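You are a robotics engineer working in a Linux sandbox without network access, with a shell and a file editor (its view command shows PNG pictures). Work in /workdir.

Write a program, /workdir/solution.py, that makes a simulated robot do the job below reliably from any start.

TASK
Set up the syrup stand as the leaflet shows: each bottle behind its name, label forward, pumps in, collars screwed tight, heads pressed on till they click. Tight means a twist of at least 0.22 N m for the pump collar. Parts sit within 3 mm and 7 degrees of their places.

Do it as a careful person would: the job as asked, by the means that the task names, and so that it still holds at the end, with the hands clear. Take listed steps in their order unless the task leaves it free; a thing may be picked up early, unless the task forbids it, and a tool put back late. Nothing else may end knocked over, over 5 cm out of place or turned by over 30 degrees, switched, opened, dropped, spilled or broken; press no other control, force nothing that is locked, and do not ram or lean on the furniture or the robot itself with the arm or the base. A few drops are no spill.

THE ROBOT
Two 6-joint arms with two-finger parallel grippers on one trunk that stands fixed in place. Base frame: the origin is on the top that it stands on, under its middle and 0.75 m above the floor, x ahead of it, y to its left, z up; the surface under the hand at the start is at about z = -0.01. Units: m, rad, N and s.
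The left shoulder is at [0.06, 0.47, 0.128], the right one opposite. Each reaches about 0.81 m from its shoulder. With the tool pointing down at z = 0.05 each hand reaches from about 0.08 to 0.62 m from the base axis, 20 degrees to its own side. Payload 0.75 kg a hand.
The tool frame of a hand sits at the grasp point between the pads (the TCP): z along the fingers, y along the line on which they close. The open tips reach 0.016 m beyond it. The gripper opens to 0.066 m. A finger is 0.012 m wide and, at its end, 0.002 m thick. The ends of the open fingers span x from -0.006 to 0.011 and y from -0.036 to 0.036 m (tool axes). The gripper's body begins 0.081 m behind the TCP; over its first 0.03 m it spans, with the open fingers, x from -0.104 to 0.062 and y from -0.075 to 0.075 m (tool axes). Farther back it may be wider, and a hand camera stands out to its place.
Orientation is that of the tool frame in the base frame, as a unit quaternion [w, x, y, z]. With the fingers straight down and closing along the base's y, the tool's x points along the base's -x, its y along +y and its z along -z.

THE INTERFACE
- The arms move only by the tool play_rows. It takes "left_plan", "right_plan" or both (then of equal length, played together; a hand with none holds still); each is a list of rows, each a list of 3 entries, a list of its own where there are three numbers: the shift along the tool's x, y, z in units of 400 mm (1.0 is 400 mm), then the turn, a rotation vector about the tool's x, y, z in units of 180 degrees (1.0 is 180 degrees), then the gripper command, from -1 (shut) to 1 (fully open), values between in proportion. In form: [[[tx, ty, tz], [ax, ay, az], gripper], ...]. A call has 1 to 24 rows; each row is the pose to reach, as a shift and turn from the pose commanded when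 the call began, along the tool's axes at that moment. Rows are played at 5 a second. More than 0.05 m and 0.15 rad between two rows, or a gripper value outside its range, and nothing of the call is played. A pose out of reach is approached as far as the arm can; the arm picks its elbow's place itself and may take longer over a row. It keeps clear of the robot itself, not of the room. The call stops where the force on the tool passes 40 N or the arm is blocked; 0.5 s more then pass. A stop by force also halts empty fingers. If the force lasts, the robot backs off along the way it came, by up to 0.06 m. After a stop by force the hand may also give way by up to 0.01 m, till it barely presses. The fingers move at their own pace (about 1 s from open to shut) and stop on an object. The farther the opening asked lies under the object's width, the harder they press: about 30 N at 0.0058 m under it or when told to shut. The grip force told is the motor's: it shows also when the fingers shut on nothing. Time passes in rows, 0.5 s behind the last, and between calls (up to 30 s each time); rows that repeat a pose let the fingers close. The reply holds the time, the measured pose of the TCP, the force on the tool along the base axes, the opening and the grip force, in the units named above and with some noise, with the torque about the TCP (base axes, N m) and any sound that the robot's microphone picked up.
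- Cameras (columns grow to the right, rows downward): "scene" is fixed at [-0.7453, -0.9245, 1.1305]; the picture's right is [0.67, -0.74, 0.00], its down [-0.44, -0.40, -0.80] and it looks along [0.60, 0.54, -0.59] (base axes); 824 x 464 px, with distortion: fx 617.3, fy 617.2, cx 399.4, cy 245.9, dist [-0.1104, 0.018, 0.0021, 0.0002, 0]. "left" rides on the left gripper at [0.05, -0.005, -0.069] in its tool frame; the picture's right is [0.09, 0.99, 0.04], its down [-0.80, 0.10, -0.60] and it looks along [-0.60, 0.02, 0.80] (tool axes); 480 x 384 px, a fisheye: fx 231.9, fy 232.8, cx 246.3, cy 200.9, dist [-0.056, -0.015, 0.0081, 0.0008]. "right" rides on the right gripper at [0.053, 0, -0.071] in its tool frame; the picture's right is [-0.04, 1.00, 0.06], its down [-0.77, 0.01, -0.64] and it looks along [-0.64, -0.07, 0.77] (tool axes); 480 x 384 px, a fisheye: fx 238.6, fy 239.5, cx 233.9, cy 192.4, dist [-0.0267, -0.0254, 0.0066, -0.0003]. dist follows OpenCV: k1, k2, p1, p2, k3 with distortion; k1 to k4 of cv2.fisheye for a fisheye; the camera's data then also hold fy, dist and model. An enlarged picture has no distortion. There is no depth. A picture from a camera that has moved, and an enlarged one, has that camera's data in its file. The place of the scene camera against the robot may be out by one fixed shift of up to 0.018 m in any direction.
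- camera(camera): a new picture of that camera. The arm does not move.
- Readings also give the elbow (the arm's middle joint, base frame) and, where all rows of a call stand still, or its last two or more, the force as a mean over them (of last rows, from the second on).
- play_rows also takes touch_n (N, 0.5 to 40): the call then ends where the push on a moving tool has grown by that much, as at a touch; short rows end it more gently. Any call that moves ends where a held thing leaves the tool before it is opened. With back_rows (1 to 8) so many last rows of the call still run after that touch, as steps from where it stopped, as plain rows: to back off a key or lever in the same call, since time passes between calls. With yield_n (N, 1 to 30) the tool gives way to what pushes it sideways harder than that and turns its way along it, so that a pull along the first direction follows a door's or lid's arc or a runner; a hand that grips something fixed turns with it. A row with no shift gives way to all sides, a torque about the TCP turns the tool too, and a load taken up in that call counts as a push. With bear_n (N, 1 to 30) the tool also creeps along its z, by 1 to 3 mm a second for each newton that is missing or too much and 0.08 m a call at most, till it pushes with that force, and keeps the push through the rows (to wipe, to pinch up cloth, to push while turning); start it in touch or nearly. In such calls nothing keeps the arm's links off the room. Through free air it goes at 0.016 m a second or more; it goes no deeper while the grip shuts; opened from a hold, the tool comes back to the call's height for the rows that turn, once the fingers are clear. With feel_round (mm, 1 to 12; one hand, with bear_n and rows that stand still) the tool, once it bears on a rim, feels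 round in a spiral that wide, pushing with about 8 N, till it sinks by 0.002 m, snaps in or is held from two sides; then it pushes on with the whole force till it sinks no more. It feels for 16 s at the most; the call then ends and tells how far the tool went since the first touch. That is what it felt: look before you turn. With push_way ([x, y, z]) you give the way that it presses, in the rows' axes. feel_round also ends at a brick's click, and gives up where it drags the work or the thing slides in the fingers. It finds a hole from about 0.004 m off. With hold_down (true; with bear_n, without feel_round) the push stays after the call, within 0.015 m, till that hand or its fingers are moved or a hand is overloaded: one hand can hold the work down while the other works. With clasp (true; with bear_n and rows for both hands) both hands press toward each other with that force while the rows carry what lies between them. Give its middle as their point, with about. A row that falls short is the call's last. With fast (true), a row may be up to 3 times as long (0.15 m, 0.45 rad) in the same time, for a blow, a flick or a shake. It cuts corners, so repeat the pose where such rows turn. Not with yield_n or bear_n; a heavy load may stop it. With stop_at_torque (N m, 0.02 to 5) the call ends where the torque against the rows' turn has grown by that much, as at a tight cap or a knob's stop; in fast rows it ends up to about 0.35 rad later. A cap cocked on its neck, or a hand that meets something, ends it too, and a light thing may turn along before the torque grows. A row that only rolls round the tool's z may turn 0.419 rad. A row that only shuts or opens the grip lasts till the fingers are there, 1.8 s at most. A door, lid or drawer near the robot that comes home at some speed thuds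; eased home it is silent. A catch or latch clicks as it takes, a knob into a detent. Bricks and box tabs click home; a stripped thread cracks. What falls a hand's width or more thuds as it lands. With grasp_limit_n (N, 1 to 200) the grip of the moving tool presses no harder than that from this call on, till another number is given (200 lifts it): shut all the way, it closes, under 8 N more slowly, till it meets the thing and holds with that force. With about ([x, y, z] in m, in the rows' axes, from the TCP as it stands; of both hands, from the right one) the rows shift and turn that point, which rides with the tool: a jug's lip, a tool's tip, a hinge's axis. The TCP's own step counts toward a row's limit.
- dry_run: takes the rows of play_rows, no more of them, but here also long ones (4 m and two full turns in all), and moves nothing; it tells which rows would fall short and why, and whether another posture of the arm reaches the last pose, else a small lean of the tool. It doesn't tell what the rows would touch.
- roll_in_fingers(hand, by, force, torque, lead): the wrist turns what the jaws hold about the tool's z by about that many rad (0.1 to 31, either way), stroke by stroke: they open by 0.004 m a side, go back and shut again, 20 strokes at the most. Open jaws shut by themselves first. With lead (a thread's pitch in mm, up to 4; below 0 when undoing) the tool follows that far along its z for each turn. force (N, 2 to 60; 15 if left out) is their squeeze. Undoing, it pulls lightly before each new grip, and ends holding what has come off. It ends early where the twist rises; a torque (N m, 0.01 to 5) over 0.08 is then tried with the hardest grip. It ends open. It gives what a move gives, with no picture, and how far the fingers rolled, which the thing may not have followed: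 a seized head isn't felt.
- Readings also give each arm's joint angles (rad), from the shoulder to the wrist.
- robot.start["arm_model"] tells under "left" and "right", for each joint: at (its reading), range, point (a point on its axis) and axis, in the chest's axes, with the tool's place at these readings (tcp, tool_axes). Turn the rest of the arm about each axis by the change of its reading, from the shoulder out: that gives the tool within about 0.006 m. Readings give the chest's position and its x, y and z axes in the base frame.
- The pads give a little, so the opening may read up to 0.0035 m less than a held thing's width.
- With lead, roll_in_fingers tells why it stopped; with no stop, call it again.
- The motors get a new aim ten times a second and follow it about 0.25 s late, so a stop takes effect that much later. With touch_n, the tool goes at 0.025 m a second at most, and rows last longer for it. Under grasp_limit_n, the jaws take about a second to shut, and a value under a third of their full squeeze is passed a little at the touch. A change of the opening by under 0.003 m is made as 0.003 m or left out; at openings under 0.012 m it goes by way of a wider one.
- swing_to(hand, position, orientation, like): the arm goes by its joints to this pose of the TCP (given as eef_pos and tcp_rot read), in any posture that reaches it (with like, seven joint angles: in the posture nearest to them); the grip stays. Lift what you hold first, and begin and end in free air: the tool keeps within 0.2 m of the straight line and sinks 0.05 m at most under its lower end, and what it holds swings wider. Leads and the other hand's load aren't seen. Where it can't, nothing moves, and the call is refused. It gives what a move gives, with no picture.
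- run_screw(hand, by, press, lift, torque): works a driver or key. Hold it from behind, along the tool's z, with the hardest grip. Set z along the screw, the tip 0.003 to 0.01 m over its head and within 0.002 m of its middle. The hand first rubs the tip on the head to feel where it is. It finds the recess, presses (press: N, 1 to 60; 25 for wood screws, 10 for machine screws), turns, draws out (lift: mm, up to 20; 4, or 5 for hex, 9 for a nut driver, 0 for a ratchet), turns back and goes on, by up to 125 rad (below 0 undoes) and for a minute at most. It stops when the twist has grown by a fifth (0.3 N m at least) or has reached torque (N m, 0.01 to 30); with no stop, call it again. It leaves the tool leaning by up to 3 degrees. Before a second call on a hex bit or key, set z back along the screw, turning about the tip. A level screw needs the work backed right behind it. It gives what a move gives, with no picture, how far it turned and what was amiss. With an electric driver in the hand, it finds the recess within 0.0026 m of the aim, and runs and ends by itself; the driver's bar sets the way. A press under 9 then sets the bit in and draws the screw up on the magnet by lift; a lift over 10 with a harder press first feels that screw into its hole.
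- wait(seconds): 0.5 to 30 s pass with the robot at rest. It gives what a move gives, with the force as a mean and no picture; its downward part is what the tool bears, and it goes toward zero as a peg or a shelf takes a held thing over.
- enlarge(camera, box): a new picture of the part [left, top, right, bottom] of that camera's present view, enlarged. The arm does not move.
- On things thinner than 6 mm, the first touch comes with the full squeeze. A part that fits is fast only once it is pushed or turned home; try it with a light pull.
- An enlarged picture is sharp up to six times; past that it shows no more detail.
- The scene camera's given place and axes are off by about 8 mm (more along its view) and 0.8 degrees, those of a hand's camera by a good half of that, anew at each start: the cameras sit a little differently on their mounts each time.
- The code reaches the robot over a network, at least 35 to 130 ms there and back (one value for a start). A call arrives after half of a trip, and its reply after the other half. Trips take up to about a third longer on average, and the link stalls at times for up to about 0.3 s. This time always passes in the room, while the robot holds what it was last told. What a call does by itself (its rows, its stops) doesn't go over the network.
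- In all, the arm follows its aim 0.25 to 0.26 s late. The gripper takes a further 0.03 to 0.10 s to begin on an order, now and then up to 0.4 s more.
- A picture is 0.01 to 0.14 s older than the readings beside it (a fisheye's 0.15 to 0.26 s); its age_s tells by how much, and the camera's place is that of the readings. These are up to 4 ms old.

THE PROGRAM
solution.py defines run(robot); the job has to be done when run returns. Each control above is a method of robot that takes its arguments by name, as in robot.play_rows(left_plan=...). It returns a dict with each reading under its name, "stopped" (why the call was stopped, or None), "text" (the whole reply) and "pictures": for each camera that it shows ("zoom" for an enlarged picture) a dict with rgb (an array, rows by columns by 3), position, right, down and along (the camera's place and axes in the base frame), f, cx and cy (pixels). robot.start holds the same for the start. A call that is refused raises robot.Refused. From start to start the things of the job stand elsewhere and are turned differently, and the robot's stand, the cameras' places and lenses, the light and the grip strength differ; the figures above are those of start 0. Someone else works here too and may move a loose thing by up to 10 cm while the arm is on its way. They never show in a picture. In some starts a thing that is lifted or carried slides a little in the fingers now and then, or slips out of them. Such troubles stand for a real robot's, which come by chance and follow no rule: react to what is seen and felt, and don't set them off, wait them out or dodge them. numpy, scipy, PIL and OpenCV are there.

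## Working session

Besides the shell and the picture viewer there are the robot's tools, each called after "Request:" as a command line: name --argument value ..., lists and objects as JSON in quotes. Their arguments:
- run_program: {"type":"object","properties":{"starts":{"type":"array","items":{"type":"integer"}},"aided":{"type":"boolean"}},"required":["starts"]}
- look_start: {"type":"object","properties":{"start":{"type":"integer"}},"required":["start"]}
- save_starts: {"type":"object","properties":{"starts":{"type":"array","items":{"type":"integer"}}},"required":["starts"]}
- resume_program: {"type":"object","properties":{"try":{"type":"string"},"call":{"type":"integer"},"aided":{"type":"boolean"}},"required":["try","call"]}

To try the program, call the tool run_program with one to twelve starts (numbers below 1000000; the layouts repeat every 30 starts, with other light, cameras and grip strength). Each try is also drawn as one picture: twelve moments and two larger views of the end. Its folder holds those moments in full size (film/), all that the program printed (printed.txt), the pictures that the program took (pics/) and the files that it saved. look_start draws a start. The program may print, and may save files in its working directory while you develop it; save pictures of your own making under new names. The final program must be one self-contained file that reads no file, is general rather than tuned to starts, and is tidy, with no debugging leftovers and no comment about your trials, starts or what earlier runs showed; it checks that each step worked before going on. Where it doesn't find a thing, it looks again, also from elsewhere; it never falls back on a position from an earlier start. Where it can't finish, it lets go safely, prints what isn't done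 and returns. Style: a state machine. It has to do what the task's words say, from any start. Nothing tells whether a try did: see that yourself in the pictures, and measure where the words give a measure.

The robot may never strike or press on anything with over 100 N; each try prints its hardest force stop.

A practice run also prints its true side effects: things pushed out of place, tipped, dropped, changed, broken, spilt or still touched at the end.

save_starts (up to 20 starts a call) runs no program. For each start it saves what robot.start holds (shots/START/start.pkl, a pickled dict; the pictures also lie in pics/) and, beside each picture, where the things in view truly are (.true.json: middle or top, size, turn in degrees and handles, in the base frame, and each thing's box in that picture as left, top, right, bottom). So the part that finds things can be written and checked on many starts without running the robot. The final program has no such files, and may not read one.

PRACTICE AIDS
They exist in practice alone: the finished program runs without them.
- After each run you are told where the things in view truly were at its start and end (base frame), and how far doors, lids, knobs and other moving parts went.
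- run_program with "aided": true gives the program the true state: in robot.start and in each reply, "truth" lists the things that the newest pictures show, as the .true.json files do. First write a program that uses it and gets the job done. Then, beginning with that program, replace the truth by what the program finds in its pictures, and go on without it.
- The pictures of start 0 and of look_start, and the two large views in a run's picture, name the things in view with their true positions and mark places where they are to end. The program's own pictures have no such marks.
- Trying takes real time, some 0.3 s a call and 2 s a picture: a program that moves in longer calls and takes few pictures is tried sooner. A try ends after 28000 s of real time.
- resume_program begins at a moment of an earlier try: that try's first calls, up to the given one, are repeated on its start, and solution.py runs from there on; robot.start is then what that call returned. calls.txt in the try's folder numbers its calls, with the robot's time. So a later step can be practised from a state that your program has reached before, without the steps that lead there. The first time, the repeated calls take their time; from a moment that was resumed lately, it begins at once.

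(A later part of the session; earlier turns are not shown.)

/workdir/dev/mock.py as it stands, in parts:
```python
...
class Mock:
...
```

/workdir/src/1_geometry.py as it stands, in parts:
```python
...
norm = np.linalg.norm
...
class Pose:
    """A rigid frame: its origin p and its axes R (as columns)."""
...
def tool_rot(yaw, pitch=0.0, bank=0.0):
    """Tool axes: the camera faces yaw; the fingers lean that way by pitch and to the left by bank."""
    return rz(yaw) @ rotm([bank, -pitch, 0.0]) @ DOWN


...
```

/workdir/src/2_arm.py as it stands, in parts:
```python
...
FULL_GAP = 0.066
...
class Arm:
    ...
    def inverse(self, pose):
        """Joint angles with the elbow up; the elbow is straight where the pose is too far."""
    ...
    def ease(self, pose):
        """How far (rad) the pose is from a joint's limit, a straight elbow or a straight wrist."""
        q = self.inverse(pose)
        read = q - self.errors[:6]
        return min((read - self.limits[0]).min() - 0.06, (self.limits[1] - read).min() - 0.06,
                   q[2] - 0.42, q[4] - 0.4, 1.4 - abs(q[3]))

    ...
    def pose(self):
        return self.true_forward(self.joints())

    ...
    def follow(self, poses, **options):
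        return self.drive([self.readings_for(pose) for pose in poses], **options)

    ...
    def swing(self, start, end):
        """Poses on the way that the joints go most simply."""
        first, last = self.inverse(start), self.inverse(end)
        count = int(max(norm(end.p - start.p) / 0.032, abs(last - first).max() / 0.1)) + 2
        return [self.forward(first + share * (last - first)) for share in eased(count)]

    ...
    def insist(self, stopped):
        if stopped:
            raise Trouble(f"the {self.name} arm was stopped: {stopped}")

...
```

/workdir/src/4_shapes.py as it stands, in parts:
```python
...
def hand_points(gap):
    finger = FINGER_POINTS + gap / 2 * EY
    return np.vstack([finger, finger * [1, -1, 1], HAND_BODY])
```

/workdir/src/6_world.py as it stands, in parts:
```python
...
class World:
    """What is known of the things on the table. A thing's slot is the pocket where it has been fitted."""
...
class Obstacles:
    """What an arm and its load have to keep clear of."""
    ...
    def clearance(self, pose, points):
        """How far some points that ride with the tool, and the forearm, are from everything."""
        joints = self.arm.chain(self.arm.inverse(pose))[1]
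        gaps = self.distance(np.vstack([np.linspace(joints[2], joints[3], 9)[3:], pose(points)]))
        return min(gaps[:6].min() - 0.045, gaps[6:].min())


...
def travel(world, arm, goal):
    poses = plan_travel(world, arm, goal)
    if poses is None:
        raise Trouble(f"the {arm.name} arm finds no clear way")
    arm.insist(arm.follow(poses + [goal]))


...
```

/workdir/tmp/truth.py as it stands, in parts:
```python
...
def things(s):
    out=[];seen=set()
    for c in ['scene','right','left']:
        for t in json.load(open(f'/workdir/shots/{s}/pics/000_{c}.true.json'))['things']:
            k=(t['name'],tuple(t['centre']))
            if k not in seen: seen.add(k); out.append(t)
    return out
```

```bash
cd /workdir && cat src/5_spotting.py src/6_world.py
```

```text
# ------------------------------------------------------------------ spotting
# Rough poses from colours, the likeliest first. Each is checked by a closer look before it is believed.


def spot_stand(view):
    """Poses of the stand, each with its order of names, from three plates in a row."""
    chart, height = Chart([view]), STAND_HEIGHT - 5 * MM
    blobs = []
    for flavour in FLAVOURS:
        mask = cv2.morphologyEx((chart.layer(flavour, height) > 0.4).astype(np.uint8), cv2.MORPH_CLOSE, np.ones((5, 5)))
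        _, _, stats, middles = cv2.connectedComponentsWithStats(mask)
        blobs.append([(flavour, np.r_[chart.low + chart.cell * middle[::-1], height])
                      for stat, middle in zip(stats[1:], middles[1:]) if 90 < stat[4] < 600])
    for triple in itertools.product(*blobs):
        order, (left, middle, right) = zip(*sorted(triple, key=lambda blob: -blob[1][1]))
        size = norm(right - left) / (2 * PITCH)
        if 0.7 < size < 1.35 and norm((left + right) / 2 - middle) < 0.015:
            R = rz(heading(right - left))
            yield Pose((left + middle + right) / 3 - PLATE_Y * R[:, 1], R), order


def spot_bottles(chart, table, scale, flavour):
    surface = chart.layer(flavour, table + scale * SYRUP_TOP)
    score = chart.around(surface, 0.012, 0.022) - 0.5 * chart.around(surface, 0.032, 0.04)
    return [Pose(np.r_[xy, table]) for _, xy in chart.peaks(score, 0.2, 0.05)]


def spot_collars(chart, table, scale):
    top = chart.layer("gold", table + scale * COLLAR_HEIGHT)
    score = chart.around(top, 0.01, 0.015) - np.maximum(chart.around(top, 0, 0.005), chart.around(top, 0.022, 0.028))
    return [Pose(np.r_[xy, table]) for _, xy in chart.peaks(score, 0.2)]


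def spot_heads(chart, table, scale):
    top = chart.layer("black", table + scale * HEAD_HEIGHT - 3 * MM)
    score = chart.around(top, 0, 0.01) - 1.5 * chart.around(top, 0.018, 0.024)
    poses = []
    for _, xy in chart.peaks(score, 0.25):
        ways = np.array([level(angle)[:2] for angle in np.arange(0, 360, 4) * DEG])
        spouts = xy + np.linspace(0.02, 0.036, 6)[:, None, None] * ways
        way = ways[sample(top, ((spouts - chart.low) / chart.cell)[..., ::-1]).sum(0).argmax()]
        poses.append(Pose(np.r_[xy, table], rz(heading(way) + np.pi / 2)))
    return poses


def spot_holders(chart, table, scale):
    """Poses of the holder from the light flanges of its pumps."""
    plate = chart.layer("light", table + scale * HOLDER_HEIGHT + 2 * MM)
    flange = chart.around(plate, 0, 0.011) - chart.around(plate, 0.0145, 0.0185)
    found = []
    for yaw in np.arange(-90, 90, 3) * DEG:
        three = [chart.shifted(flange, slot * scale * HOLDER_PITCH * level(yaw)) for slot in (-1, 0, 1)]
        found += [(score, Pose(np.r_[xy, table], rz(yaw))) for score, xy in chart.peaks(np.min(three, 0), 0.1)[:2]]
    poses = []
    for _, pose in sorted(found, key=lambda pair: -pair[0]):
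        if all(norm(pose.p - other.p) > 0.03 for other in poses):
            poses.append(pose)
    return poses


# --------------------------------------------------------------------- world

POCKET_DEPTH = 0.022
TALLEST = 0.165
# The trunk and the feet of the arms, in the base frame.
ROBOT_SOLIDS = [post(0.047, -0.02, 0.06), post(0.03, 0, 1, middle=(-0.012, 0))] + [
    solid for y in (-0.47, 0.47)
    for solid in (post(0.075, -0.02, 0.2, (0.05, 0), (0.01, y)), post(0, -0.02, 0.008, (0.16, 0.1), (0, y)))]


class Thing:
    def __init__(self, kind, pose, flavour=None):
        self.kind, self.pose, self.flavour = kind, pose, flavour
        self.slot = None

    def __str__(self):
        return f"{self.flavour} {self.kind}" if self.flavour else self.kind


class World:
    """What is known of the things on the table. A thing's slot is the pocket where it has been fitted."""

    def __init__(self):
        self.scale = 1.0
        self.stand, self.order = None, None
        self.things = []
        self.surveyed = False

    @property
    def table(self):
        return self.stand.pose.p[2] - self.scale * STAND_HEIGHT if self.stand else 0.0

    def loose(self, kind):
        return [thing for thing in self.things if thing.kind == kind and thing.slot is None]

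    def fitted(self, kind, slot):
        return next((thing for thing in self.things if thing.kind == kind and thing.slot == slot), None)

    def pocket(self, slot):
        return self.stand.pose @ Pose(self.scale * np.array([(slot - 1) * PITCH, POCKET_Y, -POCKET_DEPTH]))

    def outline(self, thing):
        if thing.kind == "stand":
            return stand_outline(self.order)
        if thing.kind == "bottle":
            return bottle_outline(thing.flavour)
        return {"pump": seated_pump_outline, "collar": collar_outline, "head": head_outline}[thing.kind]

    def bodies(self, kind, rim=0.0):
        """The corners of each solid of a kind of thing, in its own frame."""
        round_about = ring(1, 0, ANY_STEP, 24)[1::2, :3]
        return [np.vstack([solid[:3] + (solid[6] + rim) * round_about + solid[3:6] * np.sign(round_about + end * EZ)
                           for end in (-1, 1)]) for solid in self.scale * np.array(SOLIDS[kind])]

    def points(self, kind):
        return np.vstack(self.bodies(kind))


class Obstacles:
    """What an arm and its load have to keep clear of."""

    def __init__(self, world, arm, without=()):
        self.world, self.arm = world, arm
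        things = [thing for thing in world.things if thing is not arm.held and thing not in without]
        solids = [(Pose(), solid) for solid in ROBOT_SOLIDS]
        solids += [(thing.pose, world.scale * solid) for thing in things for solid in SOLIDS[thing.kind]]
        if world.surveyed:
            sides = [thing.pose.p[1] for thing in world.things]
            edges = max(sides + [0.36]) + 0.07, min(sides + [-0.48]) - 0.09
            solids += [(Pose(), post(0, 0, TALLEST, (0.4, 0.3), (0.58, y + 0.3 * np.sign(y)))) for y in edges]
        else:
            solids.append((Pose(), post(0, 0, TALLEST, (2, 2))))
        self.middles = np.array([pose(solid[:3]) for pose, solid in solids])
        self.axes = np.array([pose.R for pose, _ in solids])
        self.sizes = np.array([solid[3:] for _, solid in solids])

    def behind(self, points):
        """The distance to the leaflet that leans back behind the things, and to the wall."""
        if not self.world.stand:
            return 0.48 - 0.2 * np.maximum(-points[:, 1], 0) - points[:, 0]
        from_stand = self.world.stand.pose.inv()
        x, y, _ = from_stand(points).T
        height = points[:, 2] - self.world.table
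        known = from_stand([thing.pose.p for thing in self.world.things]) + 0.025 * EY
        known = np.vstack([known, (-0.12, 0.055, 0), (0.12, 0.055, 0)])
        foot = (known[:, 1] - 0.12 * abs(x[:, None] - known[:, 0])).max(1)
        leaflet = np.max([0.9 * (foot + 0.5 * height - y), height - 0.27, abs(x) - 0.38], axis=0)
        return np.minimum(leaflet, foot + 0.2 - y)

    def distance(self, points):
        extents = norm(self.sizes[:, :3], axis=1) + self.sizes[:, 3]
        near = norm(self.middles - np.clip(self.middles, points.min(0), points.max(0)), axis=1) < extents + 0.08
        over = abs((points - self.middles[near, None]) @ self.axes[near]) - self.sizes[near, None, :3]
        beside = np.hypot(*np.maximum(over[..., :2], 0).T).T + np.minimum(over[..., :2].max(-1), 0) - self.sizes[near, 3:]
        above = over[..., 2]
        gaps = np.hypot(np.maximum(beside, 0), np.maximum(above, 0)) + np.minimum(np.maximum(beside, above), 0)
        return np.minimum(gaps.min(0, initial=0.08), self.behind(points))

    def clearance(self, pose, points):
        """How far some points that ride with the tool, and the forearm, are from everything."""
        joints = self.arm.chain(self.arm.inverse(pose))[1]
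        gaps = self.distance(np.vstack([np.linspace(joints[2], joints[3], 9)[3:], pose(points)]))
        return min(gaps[:6].min() - 0.045, gaps[6:].min())


def plan_travel(world, arm, goal):
    """The lowest way to a pose that is clear of everything, or None."""
    start, obstacles = arm.pose(), Obstacles(world, arm)
    points = hand_points(max(arm.gap(), arm.opening))
    if arm.held:
        points = np.vstack([points, arm.in_hand(world.points(arm.held.kind))])
    least_ease = min(0, arm.ease(start), arm.ease(goal)) - 0.03
    for margin, lift in itertools.product((0.022, 0.008), np.arange(0, 0.36, 0.025)):
        height = min(start.p[2], goal.p[2]) + lift
        up, over = (arm.drawn_in(pose.raised(max(0, height - pose.p[2]))) for pose in (start, goal))
        if min(obstacles.clearance(pose, points) for pose in (up, over)) < margin:
            continue
        legs = [(line(start, up, 0.018), min(obstacles.clearance(start, points) - 2 * MM, 3 * MM), start, up),
                ((arm.sweep if arm.held else arm.swing)(up, over), margin, None, None),
                (line(over, goal, 0.018), min(obstacles.clearance(goal, points) - 2 * MM, 3 * MM), over, goal)]
        legs = [(poses, least) for poses, least, a, b in legs if a is None or norm(a.p - b.p) > MM]
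        if all(arm.ease(pose) > least_ease and obstacles.clearance(pose, points) > least
               for poses, least in legs for pose in poses):
            return [pose for poses, _ in legs for pose in poses]
    return None


def travel(world, arm, goal):
    poses = plan_travel(world, arm, goal)
    if poses is None:
        raise Trouble(f"the {arm.name} arm finds no clear way")
    arm.insist(arm.follow(poses + [goal]))


def park(world, arm):
    goal = Pose([0.25, 0.43 * arm.side, 0.26], tool_rot(-0.2 * arm.side))
    if norm(arm.pose().p - goal.p) > 0.04:
        travel(world, arm, goal)


def viewpoint(world, arm, point, distance, azimuth, slant):
    """A safe pose from which the camera sees a point past the fingers, or None."""
    R = tool_rot(azimuth, slant - 14 * DEG)
    pose = Pose(point - distance * tool_rot(azimuth, slant)[:, 2] - R @ arm.told_mount.p, R)
    return pose if arm.ease(pose) > 0.03 and Obstacles(world, arm).clearance(pose, hand_points(FULL_GAP)) > 0.03 else None


def overlook(world, arm, x, y):
    """A picture of a part of the table, from as straight above as the arm gets; None if it can't."""
    point = np.array([x, y, world.table])
    for slant, turn in itertools.product(np.array([8, 16, 0, 24, 32, -10, 40]) * DEG, (0, 0.5, -0.5)):
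        pose = viewpoint(world, arm, point, 0.34 / np.cos(slant), heading(point - arm.shoulder) + turn, slant)
        if pose and plan_travel(world, arm, pose):
            travel(world, arm, pose)
            return look(arm)
    return None


def close_view(world, arm, thing, reach, low=0.0):
    """An enlarged view of a thing from some height up, without what stands before it."""
    points = world.points(thing.kind)
    points[:, 2] = np.maximum(points[:, 2], low)
    middle = thing.pose(points.mean(0))
    view = zoom(arm, thing.pose(points + reach * unit(points * [1, 1, 0])))
    if arm.held:
        arm.held.pose = view.tool @ arm.in_hand
    for other in world.things:
        if other is not thing and other.kind not in ("stand", "holder") and (other.slot is None or other.slot != thing.slot):
            for body in world.bodies(other.kind, MM):
                if thing.kind == "stand" or norm(other.pose(body.mean(0)) - view.camera.p) < norm(middle - view.camera.p):
                    view.hide(other.pose(body))
    return view


# --------------------------------------------------------------- calibration

STAND_SEARCH = [(0.34, -0.05), (0.42, 0.0), (0.26, -0.1), (0.42, -0.15), (0.26, 0.05), (0.4, 0.12)]


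class Calibration:
    """Finds the errors of both arms, and the stand's pose and scale, from pictures of the stand."""

    def __init__(self, world, arms):
        self.world, self.arms, self.shots = world, arms, []

    def run(self):
        world = self.world
        for arm in self.arms:
            self.find_stand(arm)
            for number, pose in enumerate(self.poses(arm, 12)):
                if plan_travel(world, arm, pose):
                    travel(world, arm, pose)
                    view = zoom(arm, world.stand.pose(corners(0, (0.25, 0.11, 0))), 6 if number > 3 else 25)
                    if self.take(view, self.fit(view, world.stand.pose, world.order, 0.03)) and number < 5:
                        self.solve()
            park(world, arm)
        misfits = self.solve()
        for arm in self.arms:
            if sum(misfit < 9 for shot, misfit in zip(self.shots, misfits) if shot[0] is arm) < 8:
                raise Trouble(f"the {arm.name} hand's pictures of the stand don't agree")

    def find_stand(self, arm):
        world = self.world
        for x, y in ([world.stand.pose.p[:2]] if world.stand else []) + STAND_SEARCH:
            view = overlook(world, arm, x, y)
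            for guess, order in spot_stand(view) if view else []:
                fit = self.fit(view, guess, order, 0.012)
                if self.take(view, fit):
                    if not world.stand:
                        world.stand, world.order = Thing("stand", fit.pose.upright()), order
                        world.things.append(world.stand)
                    self.solve()
                    return
        raise Trouble("the stand was not found")

    def poses(self, arm, count):
        """Views of the stand with the joints as different as can be."""
        chance, obstacles = np.random.default_rng(0), Obstacles(self.world, arm)
        stand = self.world.stand.pose.p
        out, poses = heading(stand - arm.shoulder), []
        for _ in range(2500):
            lean = np.cross(level(out + chance.uniform(-0.6, 1.1) * arm.side), EZ) * chance.uniform(0, 0.9)
            R = rotm(lean) @ tool_rot(out + chance.uniform(-2.6, 2.6))
            pose = Pose(stand - R @ [chance.uniform(-0.06, -0.02), 0, chance.uniform(0.17, 0.33)], R)
            if pose.p[2] > 0.2 and arm.ease(pose) > 0.08 and obstacles.clearance(pose, hand_points(FULL_GAP)) > 0.03:
                poses.append(pose)
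        joints = np.array([arm.inverse(pose) for pose in poses])
        joints, chosen = joints / joints.std(0), [0]
        while len(chosen) < count:
            chosen.append(norm(joints[:, None] - joints[chosen], axis=2).min(1).argmax())
        chosen.sort(key=lambda i: (joints[i, 5] < 0, abs(joints[i, 5])))
        return [poses[i] for i in chosen]

    def fit(self, view, guess, order, reach):
        outline, scale, spread = stand_outline(order), self.world.scale, np.repeat([0.03, 0.1], 3)
        guess = search(outline, scale, [view], guess, reach, np.array([-4, 0, 4]) * DEG)
        return Fit(outline, scale, [view], Fit(outline, scale, [view], guess, spread, 8 * MM).pose, spread)

    def take(self, view, fit):
        if fit.match < 0.75 or fit.support < 180:
            return False
        seen = view.camera.inv() @ fit.pose
        spread = np.linalg.inv(fit.information) / 2 + np.diag(np.repeat([0.2 * MM, 0.05 * DEG], 3) ** 2)
        weight = np.linalg.cholesky(np.linalg.inv(spread)).T
        self.shots.append((view.arm, view.joints, Pose(seen.p / self.world.scale, seen.R), weight))
        return True

    def misfits(self, x):
        stand, errors = Pose(x[:3], rz(x[3])), dict(zip(self.arms, np.split(x[5:], 2)))
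        return np.array([
            weight @ (arm.true_forward(q, errors[arm]) @ arm.mount(errors[arm]) @ Pose(seen.p * x[4], seen.R)).to(stand)
            for arm, q, seen, weight in self.shots])

    def solve(self):
        """Updates the stand, the scale and the arms' errors. Gives how badly each picture fits."""
        world = self.world
        x = np.r_[world.stand.pose.p, world.stand.pose.yaw, world.scale, self.arms[0].errors, self.arms[1].errors]
        usual = np.r_[x[:2], STAND_HEIGHT - 5 * MM, x[3], 1, np.zeros(len(x) - 5)]
        prior = np.r_[1, 1, 5 * MM, 1, 0.03, ARM_ERROR_SPREAD, ARM_ERROR_SPREAD] ** -2
        for tolerance in (100, 12, 6):
            misfits = self.misfits(x)
            J = np.stack([(self.misfits(x + 1e-6 * step) - misfits).ravel() / 1e-6 for step in np.eye(len(x))], 1)
            weight = np.repeat(1 / (1 + (norm(misfits, axis=1) / tolerance) ** 2), 6)
            x = x + np.linalg.solve(J.T @ (J * weight[:, None]) + np.diag(prior),
                                    prior * (usual - x) - J.T @ (weight * misfits.ravel()))
        world.stand.pose, world.scale = Pose(x[:3], rz(x[3])), x[4]
        self.arms[0].errors, self.arms[1].errors = np.split(x[5:], 2)
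        return norm(self.misfits(x), axis=1)
```

```bash
cd /workdir; cat dev/hooks.py dev/exp5.py dev/mock.py tmp/t1.py dev/sol.py tmp/truth.py
```

```text
import pickle, time
LOG=[]
_OUT=open('out.txt','w')
np.set_printoptions(precision=2,suppress=True,linewidth=200)
def pr(*a): print(f'[{len(LOG)-1}]',*a,file=_OUT,flush=True)
def _strip(r):
    r=dict(r); r['pictures']={k:{a:b for a,b in v.items() if a!='rgb'} for k,v in r['pictures'].items()}; return r
_init,_call=Link.__init__,Link.call
def _i(self,robot): _init(self,robot); LOG.append(('start',{},_strip(robot.start)))
def _c(self,control,**kw):
    r=_call(self,control,**kw); LOG.append((control,kw,_strip(r)))
    extra=[l for l in r['text'].split('\n') if not l.startswith(('left_','right_','time_s','chest','right joints','left joints','taken')) and 'times; it has' not in l]
    if extra or r['stopped']: pr('  TEXT',control,r['stopped'],extra)
    return r
Link.__init__,Link.call=_i,_c
def savelog(): pickle.dump(LOG,open('log.pkl','wb'))

def run(robot):
    link=Link(robot);arms=[Arm(link,h) for h in('left','right')];world=World()
    try:
        for a in arms: park(world,a)
        c=Calibration(world,arms);c.run();pr(c.solve().round(1),world.scale,time.process_time())
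        survey=[]
        for a in arms:
            for x,y in [(.08,.25),(.1,.08),(.22,.02),(.36,.03),(.46,.15),(.33,.17),(.2,.2),(.22,.34),(.35,.33),(.48,.32)]+[(.5,.46),(.33,.46)]*int(a.side<0):
                v=overlook(world,a,x,y*a.side)
                if v: survey.append(len(LOG)-1)
                else: pr('no view',x,y*a.side)
            park(world,a)
        pr(time.process_time())
        pickle.dump(dict(survey=survey,errors={a.name:a.errors for a in arms},stand=(world.stand.pose.p,world.stand.pose.R),scale=world.scale),open('calib.pkl','wb'))
    finally: savelog()
"""A robot without physics or real pictures: catches slips of the pen and planning failures."""
from sol import *
import sol
from truth import things
class Mock:
    Refused=KeyError
    def __init__(s,n):
        s.start=pickle.load(open(f'/workdir/shots/{n}/start.pkl','rb'));s.r=dict(s.start);s.link=Link(s);s.arms=[Arm(s.link,h) for h in('left','right')];s.rows=0
        s.aim={a.name:a.aim for a in s.arms}
    def play_rows(s,**kw):
        for a in s.arms:
            if a.name+'_plan' in kw:
                row=kw[a.name+'_plan'][-1];s.rows+=len(kw[a.name+'_plan']);aim=a.aim@Pose(np.array(row[0])*.4,rotm(np.array(row[1])*np.pi))
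                q=a.inverse(aim)-FRICTION_BAND.mean(0);T=a.forward(q);j=np.zeros(7);j[JOINTS]=(q-a.zero)*a.signs
                s.r=dict(s.r,**{a.name+'_joint angles':j,a.name+'_eef_pos':T.p,a.name+'_tcp_rot':np.roll(Rotation.from_matrix(T.R).as_quat(),1),a.name+'_finger_gap':(row[2]+1)*.033},stopped=None,text='')
        return s.r
import sys,time; sys.path.insert(0,'dev')
from mock import *
for n in range(30):
    m=Mock(n);w=World();t0=time.time();o=[]
    try:
        for a in m.arms: park(w,a)
        sol.look=lambda a:1
        o.append([overlook(w,m.arms[0],*xy) for xy in STAND_SEARCH])
        t=[t for t in things(n) if t['name']=='syrup stand']
        if t and n in(5,20,16):
            t=t[0];w.stand=Thing('stand',Pose(np.r_[t['centre'][:2],t['foot_top_z'][1]],rz(t['yaw']*DEG)));w.things=[w.stand]
            for a in m.arms:
                for p in Calibration(w,m.arms).poses(a,12): travel(w,a,p)
                park(w,a)
    except Trouble as e: o.append(e)
    print(n,o,m.rows,round(time.time()-t0,1))
import sys,glob,pickle,json,types
sys.path[:0]=['/workdir/dev','/workdir/tmp']
from off import loadrun,loadpic,bright,save,grid,mont
for _f in sorted(glob.glob('/workdir/src/[0-9]*.py')): exec(compile(open(_f).read(),_f,'exec'))
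np.set_printoptions(suppress=True,linewidth=220,precision=2)
U6=np.repeat([1e3,1/DEG],3)
def fake(L):
    st=dict(L[0][2]);link=Link(types.SimpleNamespace(start=st,Refused=Exception))
    return link,{h:Arm(link,h) for h in('left','right')}
def lastlog(run): return pickle.load(open(run+'/log.pkl','rb'))
def mkview(link,A,p):
    link.readings=p['read']; return View(A[p['cam']],p)
def rectv(v,O,ex,ey,w,h,res,g=.01):
    a=np.arange(-w/2,w/2+1e-9,res);b=np.arange(h/2,-h/2-1e-9,-res)
    X=np.array(O)+a[None,:,None]*ex+b[:,None,None]*ey
    uv=v.pixels(X).astype(np.float32)
    im=bright(cv2.remap(v.rgb,uv[...,0],uv[...,1],cv2.INTER_CUBIC))
    return grid(im,w,h,res,g) if g else im
def sidev(v,O,w,h,res,g=.01):
    d=np.array(O)-v.camera.p; ex=unit(np.cross(d,EZ)); return rectv(v,O,ex,EZ,w,h,res,g)
def calibrated(run):
    L,P=loadrun(run);link,A=fake(L);c=pickle.load(open(run+'/calib.pkl','rb'))
    for h in A: A[h].errors=c['errors'][h]
    for p in P: p['view']=mkview(link,A,p);p['gap']=p['read'][p['cam']+'_finger_gap']
    notes={}
    for l in open(run+'/out.txt'):
        if l.startswith('['): notes.setdefault(int(l[1:l.index(']')]),l[l.index(']')+2:].strip())
    for p in P: p['note']=notes.get(p['n'],'')
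    return L,P,link,A,c
def draw(v,E,z=1,col=(255,0,0),im=None):
    if im is None: im=cv2.resize(bright(v.rgb),None,fx=z,fy=z,interpolation=cv2.INTER_CUBIC)
    for u in v.pixels(E[:,:3]): cv2.circle(im,tuple((((u+.5)*z-.5)*8).round().astype(int).tolist()),8,col,-1,cv2.LINE_AA,3)
    return im
import json,pickle
def things(s):
    out=[];seen=set()
    for c in ['scene','right','left']:
        for t in json.load(open(f'/workdir/shots/{s}/pics/000_{c}.true.json'))['things']:
            k=(t['name'],tuple(t['centre']))
            if k not in seen: seen.add(k); out.append(t)
    return out
```

```bash
cd /workdir && cat > tmp/t2.py <<'EOF'
import sys,time; sys.path.insert(0,'dev')
from mock import *
for n in range(40):
    m=Mock(n);w=World()
    o=[]
    for a in m.arms:
        P=a.pose();ob=Obstacles(w,a);pts=hand_points(FULL_GAP)
        o.append((P.p.round(3).tolist(),round(ob.clearance(P,pts),3)))
    t=[t for t in things(n) if t['name']=='syrup stand']
    print(n,o,t[0]['centre'] if t else None, t[0]['yaw'] if t else None)
for a in m.arms:
    g=Pose([0.25, 0.43 * a.side, 0.26], tool_rot(-0.2 * a.side));print(a.ease(g),Obstacles(w,a).clearance(g,pts),a.inverse(g),a.limits)
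EOF
python3 tmp/t2.py
```

```text
0 [([0.336, 0.108, 0.241], np.float64(0.031)), ([0.35, -0.226, 0.221], np.float64(-0.034))] [0.357, -0.042, 0.005] -102.0
1 [([0.288, 0.007, 0.229], np.float64(0.035)), ([0.395, -0.471, 0.223], np.float64(-0.129))] [0.325, -0.084, 0.011] -96.0
2 [([0.33, 0.125, 0.226], np.float64(0.035)), ([0.326, -0.135, 0.259], np.float64(0.009))] [0.298, -0.052, 0.007] -94.0
3 [([0.325, 0.136, 0.261], np.float64(0.035)), ([0.359, -0.212, 0.23], np.float64(-0.04))] [0.392, -0.023, 0.009] -98.0
4 [([0.351, 0.041, 0.229], np.float64(0.016)), ([0.369, -0.324, 0.23], np.float64(-0.072))] [0.399, -0.071, 0.01] -92.0
5 [([0.284, 0.044, 0.271], np.float64(0.035)), ([0.308, -0.172, 0.276], np.float64(0.019))] [0.295, -0.065, 0.012] -105.0
6 [([0.315, 0.158, 0.225], np.float64(0.035)), ([0.315, -0.16, 0.225], np.float64(0.016))] [0.392, -0.011, 0.006] -83.0
7 [([0.329, 0.128, 0.225], np.float64(0.035)), ([0.359, -0.211, 0.226], np.float64(-0.039))] [0.336, -0.037, 0.007] -112.0
8 [([0.395, 0.471, 0.226], np.float64(-0.029)), ([0.354, -0.297, 0.232], np.float64(-0.052))] None None
9 [([0.347, 0.064, 0.226], np.float64(0.02)), ([0.401, -0.305, 0.251], np.float64(-0.101))] [0.375, -0.072, 0.008] -94.0
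10 [([0.346, 0.071, 0.229], np.float64(0.021)), ([0.325, -0.262, 0.252], np.float64(-0.016))] [0.296, -0.055, 0.012] -109.0
11 [([0.395, 0.469, 0.202], np.float64(-0.029)), ([0.276, -0.314, 0.34], np.float64(0.022))] None None
12 [([0.395, 0.469, 0.203], np.float64(-0.029)), ([0.363, -0.474, 0.318], np.float64(-0.096))] None None
13 [([0.324, 0.264, 0.25], np.float64(0.035)), ([0.348, -0.06, 0.222], np.float64(0.002))] [0.398, 0.062, 0.006] -84.0
14 [([0.344, 0.075, 0.227], np.float64(0.023)), ([0.303, -0.181, 0.255], np.float64(0.023))] [0.393, -0.078, 0.007] -98.0
15 [([0.329, 0.127, 0.232], np.float64(0.035)), ([0.334, -0.114, 0.232], np.float64(0.005))] [0.396, 0.04, 0.012] -86.0
16 [([0.328, 0.128, 0.234], np.float64(0.035)), ([0.323, -0.141, 0.234], np.float64(0.01))] [0.417, 0.025, 0.015] -91.0
17 [([0.33, 0.122, 0.229], np.float64(0.035)), ([0.316, -0.155, 0.229], np.float64(0.014))] [0.398, -0.004, 0.01] -90.0
18 [([0.395, 0.469, 0.203], np.float64(-0.029)), ([0.28, -0.358, 0.351], np.float64(0.01))] None None
19 [([0.328, 0.127, 0.223], np.float64(0.035)), ([0.275, -0.088, 0.28], np.float64(0.035))] [0.411, -0.016, 0.005] -94.0
20 [([0.349, 0.052, 0.228], np.float64(0.018)), ([0.354, -0.22, 0.229], np.float64(-0.036))] [0.249, -0.033, 0.008] -96.0
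21 [([0.349, 0.049, 0.231], np.float64(0.017)), ([0.289, -0.204, 0.311], np.float64(0.032))] [0.396, -0.092, 0.013] -89.0
22 [([0.339, 0.096, 0.252], np.float64(0.027)), ([0.352, -0.224, 0.223], np.float64(-0.035))] [0.373, -0.092, 0.006] -94.0
23 [([0.342, 0.083, 0.222], np.float64(0.025)), ([0.321, -0.266, 0.223], np.float64(-0.013))] [0.366, -0.087, 0.005] -97.0
24 [([0.396, 0.469, 0.273], np.float64(-0.03)), ([0.309, -0.442, 0.28], np.float64(-0.036))] None None
25 [([0.285, 0.04, 0.259], np.float64(0.035)), ([0.302, -0.183, 0.267], np.float64(0.023))] [0.291, -0.056, 0.011] -97.0
26 [([0.347, 0.054, 0.23], np.float64(0.019)), ([0.338, -0.244, 0.232], np.float64(-0.025))] [0.357, -0.066, 0.013] -90.0
27 [([0.397, 0.47, 0.282], np.float64(-0.03)), ([0.298, -0.33, 0.288], np.float64(-0.002))] None None
28 [([0.396, 0.47, 0.254], np.float64(-0.03)), ([0.341, -0.376, 0.259], np.float64(-0.054))] None None
29 [([0.339, 0.097, 0.257], np.float64(0.028)), ([0.314, -0.162, 0.286], np.float64(0.016))] [0.377, -0.067, 0.011] -93.0
30 [([0.341, 0.087, 0.22], np.float64(0.025)), ([0.3, -0.186, 0.3], np.float64(0.025))] [0.357, -0.042, 0.005] -102.0
31 [([0.288, 0.017, 0.229], np.float64(0.035)), ([0.395, -0.471, 0.222], np.float64(-0.128))] [0.325, -0.084, 0.011] -96.0
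32 [([0.274, 0.089, 0.283], np.float64(0.035)), ([0.312, -0.165, 0.226], np.float64(0.017))] [0.298, -0.052, 0.007] -94.0
33 [([0.331, 0.12, 0.23], np.float64(0.035)), ([0.271, -0.099, 0.286], np.float64(0.035))] [0.392, -0.023, 0.009] -98.0
34 [([0.347, 0.063, 0.229], np.float64(0.019)), ([0.327, -0.26, 0.279], np.float64(-0.017))] [0.399, -0.071, 0.01] -92.0
35 [([0.346, 0.065, 0.228], np.float64(0.021)), ([0.285, -0.21, 0.304], np.float64(0.035))] [0.295, -0.065, 0.012] -105.0
36 [([0.328, 0.127, 0.224], np.float64(0.035)), ([0.334, -0.112, 0.224], np.float64(0.005))] [0.392, -0.011, 0.006] -83.0
37 [([0.332, 0.116, 0.225], np.float64(0.034)), ([0.363, -0.206, 0.226], np.float64(-0.042))] [0.336, -0.037, 0.007] -112.0
38 [([0.288, 0.008, 0.23], np.float64(0.035)), ([0.411, -0.404, 0.232], np.float64(-0.13))] [0.353, -0.099, 0.014] -100.0
39 [([0.348, 0.057, 0.225], np.float64(0.019)), ([0.344, -0.235, 0.255], np.float64(-0.03))] [0.375, -0.071, 0.008] -94.0
0.4216082419993879 0.035 [-0.21 -1.91  1.77  0.    1.72 -0.01] [[-3.05 -3.19 -0.16 -3.05 -1.83 -3.06]
 [ 3.05 -0.15  2.91  3.05  2.2   3.05]]
0.4212653937395528 0.02881567013250752 [ 0.21 -1.91  1.77  0.    1.72  0.01] [[-3.05 -3.19 -0.16 -3.05 -1.83 -3.05]
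 [ 3.05 -0.15  2.91  3.05  2.2   3.06]]
```

View /workdir/start0/pics/000_scene.png

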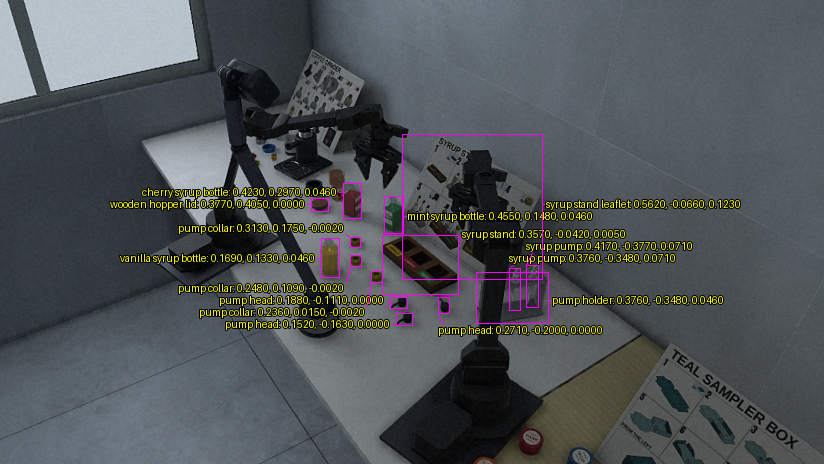

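```bash
cd /workdir && python3 - <<'EOF'
import re
p='src/6_world.py';s=open(p).read()
s=s.replace('''    if norm(arm.pose().p - goal.p) > 0.04:
        travel(world, arm, goal)
''','''    if not world.stand:
        arm.insist(arm.follow(arm.swing(arm.pose(), goal)))
    elif norm(arm.pose().p - goal.p) > 0.04:
        travel(world, arm, goal)
''')
open(p,'w').write(s)
EOF
python3 tmp/t1.py
```

```text
0 [[1, 1, 1, 1, 1, 1]] 75 0.1
1 [[1, 1, 1, 1, 1, 1]] 76 0.1
2 [[1, 1, 1, 1, 1, 1]] 78 0.1
3 [[1, 1, 1, 1, 1, 1]] 75 0.1
4 [[1, 1, 1, 1, 1, 1]] 78 0.1
5 [[1, 1, 1, 1, 1, 1]] 561 2.3
6 [[1, 1, 1, 1, 1, 1]] 74 0.1
7 [[1, 1, 1, 1, 1, 1]] 74 0.1
8 [[1, 1, 1, 1, 1, 1]] 67 0.1
9 [[1, 1, 1, 1, 1, 1]] 76 0.1
10 [[1, 1, 1, 1, 1, 1]] 77 0.1
11 [[1, 1, 1, 1, 1, 1]] 69 0.1
12 [[1, 1, 1, 1, 1, 1]] 68 0.1
13 [[1, 1, 1, 1, 1, 1]] 76 0.1
14 [[1, 1, 1, 1, 1, 1]] 79 0.1
15 [[1, 1, 1, 1, 1, 1]] 77 0.1
16 [[1, 1, 1, 1, 1, 1]] 555 2.1
17 [[1, 1, 1, 1, 1, 1]] 77 0.1
18 [[1, 1, 1, 1, 1, 1]] 68 0.1
19 [[1, 1, 1, 1, 1, 1]] 78 0.1
20 [[1, 1, 1, 1, 1, 1]] 532 2.8
21 [[1, 1, 1, 1, 1, 1]] 81 0.1
22 [[1, 1, 1, 1, 1, 1]] 76 0.1
23 [[1, 1, 1, 1, 1, 1]] 76 0.1
24 [[1, 1, 1, 1, 1, 1]] 64 0.1
25 [[1, 1, 1, 1, 1, 1]] 79 0.1
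26 [[1, 1, 1, 1, 1, 1]] 77 0.1
27 [[1, 1, 1, 1, 1, 1]] 68 0.1
28 [[1, 1, 1, 1, 1, 1]] 65 0.1
29 [[1, 1, 1, 1, 1, 1]] 78 0.1
```

```bash
cd /workdir && cat > mk <<'EOF'
#!/bin/bash
# ./mk [dev files...]
cd /workdir; cat src/[0-9]*.py "$@" > solution.py; python3 -m py_compile solution.py && wc -l solution.py
EOF
chmod +x mk; ./mk dev/hooks.py dev/exp5.py
```

```text
1173 solution.py
```

Request:
run_program --starts '[25,7,12,1]' --aided true

```text
start 25: the program ran to its end; ended at 201 s after 110 calls; force stops 0; side effects: none; picture: runs/012_start25/film.png
truly, at the start (base frame, m): vanilla syrup bottle middle [0.359, 0.169, 0.055], turned -44.0 degrees; syrup pump middle [0.133, -0.287, 0.082], turned 89.0 degrees; cherry syrup bottle middle [0.274, 0.183, 0.055], turned -111.0 degrees; syrup pump middle [0.187, -0.295, 0.082], turned 5.0 degrees; mint syrup bottle middle [0.39, 0.283, 0.055], turned -114.0 degrees; syrup pump middle [0.241, -0.304, 0.082], turned -25.0 degrees; pump collar middle [0.122, 0.117, 0.003], turned -96.0 degrees; pump head middle [0.102, -0.107, 0.005], turned -80.0 degrees; pump collar middle [0.204, 0.057, 0.003], turned -124.0 degrees; pump head middle [0.171, -0.17, 0.005], turned -74.0 degrees; pump collar middle [0.13, -0.001, 0.003], turned -127.0 degrees; pump head middle [0.048, -0.178, 0.005], turned -127.0 degrees; syrup stand middle [0.291, -0.056, 0.011], turned -97.0 degrees; pump holder middle [0.187, -0.295, 0.054], turned -9.0 degrees; syrup stand leaflet middle [0.493, -0.028, 0.127], turned -94.0 degrees; wooden hopper lid middle [0.312, 0.373, 0.005], turned -101.0 degrees
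truly, at the end (base frame, m): vanilla syrup bottle middle [0.359, 0.169, 0.055], turned -44.0 degrees; syrup pump middle [0.133, -0.287, 0.082], turned 89.0 degrees; cherry syrup bottle middle [0.274, 0.183, 0.055], turned -111.0 degrees; syrup pump middle [0.187, -0.295, 0.082], turned 5.0 degrees; mint syrup bottle middle [0.39, 0.283, 0.055], turned -114.0 degrees; syrup pump middle [0.241, -0.304, 0.082], turned -25.0 degrees; pump collar middle [0.122, 0.117, 0.003], turned -96.0 degrees; pump head middle [0.102, -0.107, 0.005], turned -80.0 degrees; pump collar middle [0.204, 0.057, 0.003], turned -124.0 degrees; pump head middle [0.171, -0.17, 0.005], turned -74.0 degrees; pump collar middle [0.13, -0.001, 0.003], turned -127.0 degrees; pump head middle [0.048, -0.178, 0.005], turned -127.0 degrees; pump holder middle [0.187, -0.295, 0.054], turned -9.0 degrees; timer knob middle [0.242, 0.428, 0.003], turned -125.0 degrees; rubber bellows middle [0.331, 0.495, 0.013], turned -75.0 degrees; wooden hopper lid middle [0.312, 0.373, 0.005], turned -101.0 degrees

start 7: the program ran to its end; ended at 188 s after 109 calls; force stops 0; side effects: none; picture: runs/012_start7/film.png
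truly, at the start (base frame, m): vanilla syrup bottle middle [0.463, 0.366, 0.05], turned -10.0 degrees; syrup pump middle [0.11, -0.307, 0.076], turned -87.0 degrees; cherry syrup bottle middle [0.378, 0.231, 0.05], turned -118.0 degrees; syrup pump middle [0.161, -0.297, 0.076], turned 25.0 degrees; mint syrup bottle middle [0.352, 0.139, 0.05], turned -70.0 degrees; syrup pump middle [0.213, -0.288, 0.076], turned -71.0 degrees; pump collar middle [0.161, 0.103, 0.0], turned -126.0 degrees; pump head middle [0.172, -0.047, 0.002], turned -124.0 degrees; pump collar middle [0.221, 0.082, 0.0], turned 124.0 degrees; pump head middle [0.26, -0.18, 0.002], turned -115.0 degrees; pump collar middle [0.189, 0.006, 0.0], turned -71.0 degrees; pump head middle [0.198, -0.164, 0.002], turned 54.0 degrees; syrup stand middle [0.336, -0.037, 0.007], turned -112.0 degrees; syrup stand leaflet middle [0.532, -0.042, 0.125], turned -104.0 degrees; pump holder middle [0.161, -0.297, 0.049], turned 11.0 degrees; wooden hopper lid middle [0.359, 0.386, 0.002], turned -54.0 degrees
truly, at the end (base frame, m): vanilla syrup bottle middle [0.463, 0.366, 0.05], turned -10.0 degrees; syrup pump middle [0.11, -0.307, 0.076], turned -87.0 degrees; cherry syrup bottle middle [0.378, 0.231, 0.05], turned -118.0 degrees; syrup pump middle [0.161, -0.297, 0.076], turned 25.0 degrees; mint syrup bottle middle [0.352, 0.139, 0.05], turned -70.0 degrees; syrup pump middle [0.213, -0.288, 0.076], turned -71.0 degrees; pump collar middle [0.161, 0.103, 0.0], turned -126.0 degrees; pump head middle [0.172, -0.047, 0.002], turned -124.0 degrees; pump collar middle [0.221, 0.082, 0.0], turned 124.0 degrees; pump head middle [0.26, -0.18, 0.002], turned -115.0 degrees; pump collar middle [0.189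, 0.006, 0.0], turned -71.0 degrees; pump head middle [0.198, -0.164, 0.002], turned 54.0 degrees; copper grounds spout middle [0.288, 0.484, 0.012], turned -95.0 degrees; timer knob middle [0.237, 0.439, 0.001], turned -138.0 degrees; pump holder middle [0.161, -0.297, 0.049], turned 11.0 degrees; wooden hopper lid middle [0.359, 0.386, 0.002], turned -54.0 degrees

start 12: the program ran to its end; ended at 190 s after 107 calls; force stops 0; side effects: none; picture: runs/012_start12/film.png
truly, at the start (base frame, m): vanilla syrup bottle middle [0.356, 0.121, 0.056], turned -55.0 degrees; syrup pump middle [0.335, -0.381, 0.081], turned -42.0 degrees; cherry syrup bottle middle [0.159, -0.083, 0.056], turned -125.0 degrees; syrup pump middle [0.382, -0.402, 0.081], turned 22.0 degrees; mint syrup bottle middle [0.363, -0.006, 0.056], turned -117.0 degrees; syrup pump middle [0.428, -0.423, 0.081], turned 132.0 degrees; pump collar middle [0.171, -0.283, 0.008], turned -76.0 degrees; pump head middle [0.27, -0.238, 0.01], turned -89.0 degrees; pump collar middle [0.272, -0.113, 0.008], turned -102.0 degrees; pump head middle [0.26, -0.034, 0.01], turned 4.0 degrees; pump collar middle [0.227, -0.208, 0.008], turned -102.0 degrees; pump head middle [0.191, -0.349, 0.01], turned -128.0 degrees; coffee grinder base middle [0.417, 0.523, 0.075], turned -131.0 degrees; copper grounds spout middle [0.307, 0.451, 0.018], turned -107.0 degrees; rubber bellows middle [0.381, 0.383, 0.017], turned -88.0 degrees; bean hopper middle [0.49, 0.382, 0.025], turned -67.0 degrees
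truly, at the end (base frame, m): vanilla syrup bottle middle [0.356, 0.121, 0.056], turned -55.0 degrees; syrup pump middle [0.335, -0.381, 0.081], turned -42.0 degrees; cherry syrup bottle middle [0.159, -0.083, 0.056], turned -125.0 degrees; syrup pump middle [0.382, -0.402, 0.081], turned 22.0 degrees; mint syrup bottle middle [0.363, -0.006, 0.056], turned -117.0 degrees; syrup pump middle [0.428, -0.423, 0.081], turned 132.0 degrees; pump collar middle [0.171, -0.283, 0.008], turned -76.0 degrees; pump head middle [0.27, -0.238, 0.01], turned -89.0 degrees; pump collar middle [0.272, -0.113, 0.008], turned -102.0 degrees; pump head middle [0.26, -0.034, 0.01], turned 4.0 degrees; pump collar middle [0.227, -0.208, 0.008], turned -102.0 degrees; pump head middle [0.191, -0.349, 0.01], turned -128.0 degrees; copper grounds spout middle [0.307, 0.451, 0.018], turned -107.0 degrees; pump holder middle [0.382, -0.402, 0.055], turned -24.0 degrees; timer knob middle [0.245, 0.339, 0.008], turned -126.0 degrees; rubber bellows middle [0.381, 0.383, 0.017], turned -88.0 degrees

start 1: the program ran to its end; ended at 204 s after 110 calls; force stops 0; side effects: none; picture: runs/012_start1/film.png
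truly, at the start (base frame, m): vanilla syrup bottle middle [0.311, 0.113, 0.054], turned -125.0 degrees; syrup pump middle [0.183, -0.366, 0.08], turned 107.0 degrees; cherry syrup bottle middle [0.107, 0.127, 0.054], turned 119.0 degrees; syrup pump middle [0.235, -0.358, 0.08], turned 149.0 degrees; mint syrup bottle middle [0.389, 0.192, 0.054], turned -117.0 degrees; syrup pump middle [0.288, -0.35, 0.08], turned 98.0 degrees; pump collar middle [0.224, 0.085, 0.003], turned -89.0 degrees; pump head middle [0.175, -0.166, 0.005], turned -80.0 degrees; pump collar middle [0.15, -0.015, 0.003], turned 95.0 degrees; pump head middle [0.274, -0.252, 0.005], turned -96.0 degrees; pump collar middle [0.215, -0.107, 0.003], turned 165.0 degrees; pump head middle [0.093, -0.098, 0.005], turned -66.0 degrees; syrup stand middle [0.325, -0.084, 0.011], turned -96.0 degrees; pump holder middle [0.235, -0.358, 0.053], turned 8.0 degrees; syrup stand leaflet middle [0.527, -0.099, 0.128], turned -95.0 degrees; blue tin middle [0.169, -0.719, 0.011], turned -94.0 degrees
truly, at the end (base frame, m): vanilla syrup bottle middle [0.311, 0.113, 0.054], turned -125.0 degrees; syrup pump middle [0.183, -0.366, 0.08], turned 107.0 degrees; cherry syrup bottle middle [0.107, 0.127, 0.054], turned 119.0 degrees; syrup pump middle [0.235, -0.358, 0.08], turned 149.0 degrees; mint syrup bottle middle [0.389, 0.192, 0.054], turned -117.0 degrees; syrup pump middle [0.288, -0.35, 0.08], turned 98.0 degrees; pump collar middle [0.224, 0.085, 0.003], turned -89.0 degrees; pump head middle [0.175, -0.166, 0.005], turned -80.0 degrees; pump collar middle [0.15, -0.015, 0.003], turned 95.0 degrees; pump head middle [0.274, -0.252, 0.005], turned -96.0 degrees; pump collar middle [0.215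, -0.107, 0.003], turned 165.0 degrees; pump head middle [0.093, -0.098, 0.005], turned -66.0 degrees; pump holder middle [0.235, -0.358, 0.053], turned 8.0 degrees; copper grounds spout middle [0.255, 0.511, 0.016], turned -106.0 degrees; timer knob middle [0.25, 0.439, 0.005], turned -72.0 degrees; rubber bellows middle [0.329, 0.486, 0.012], turned -89.0 degrees
```

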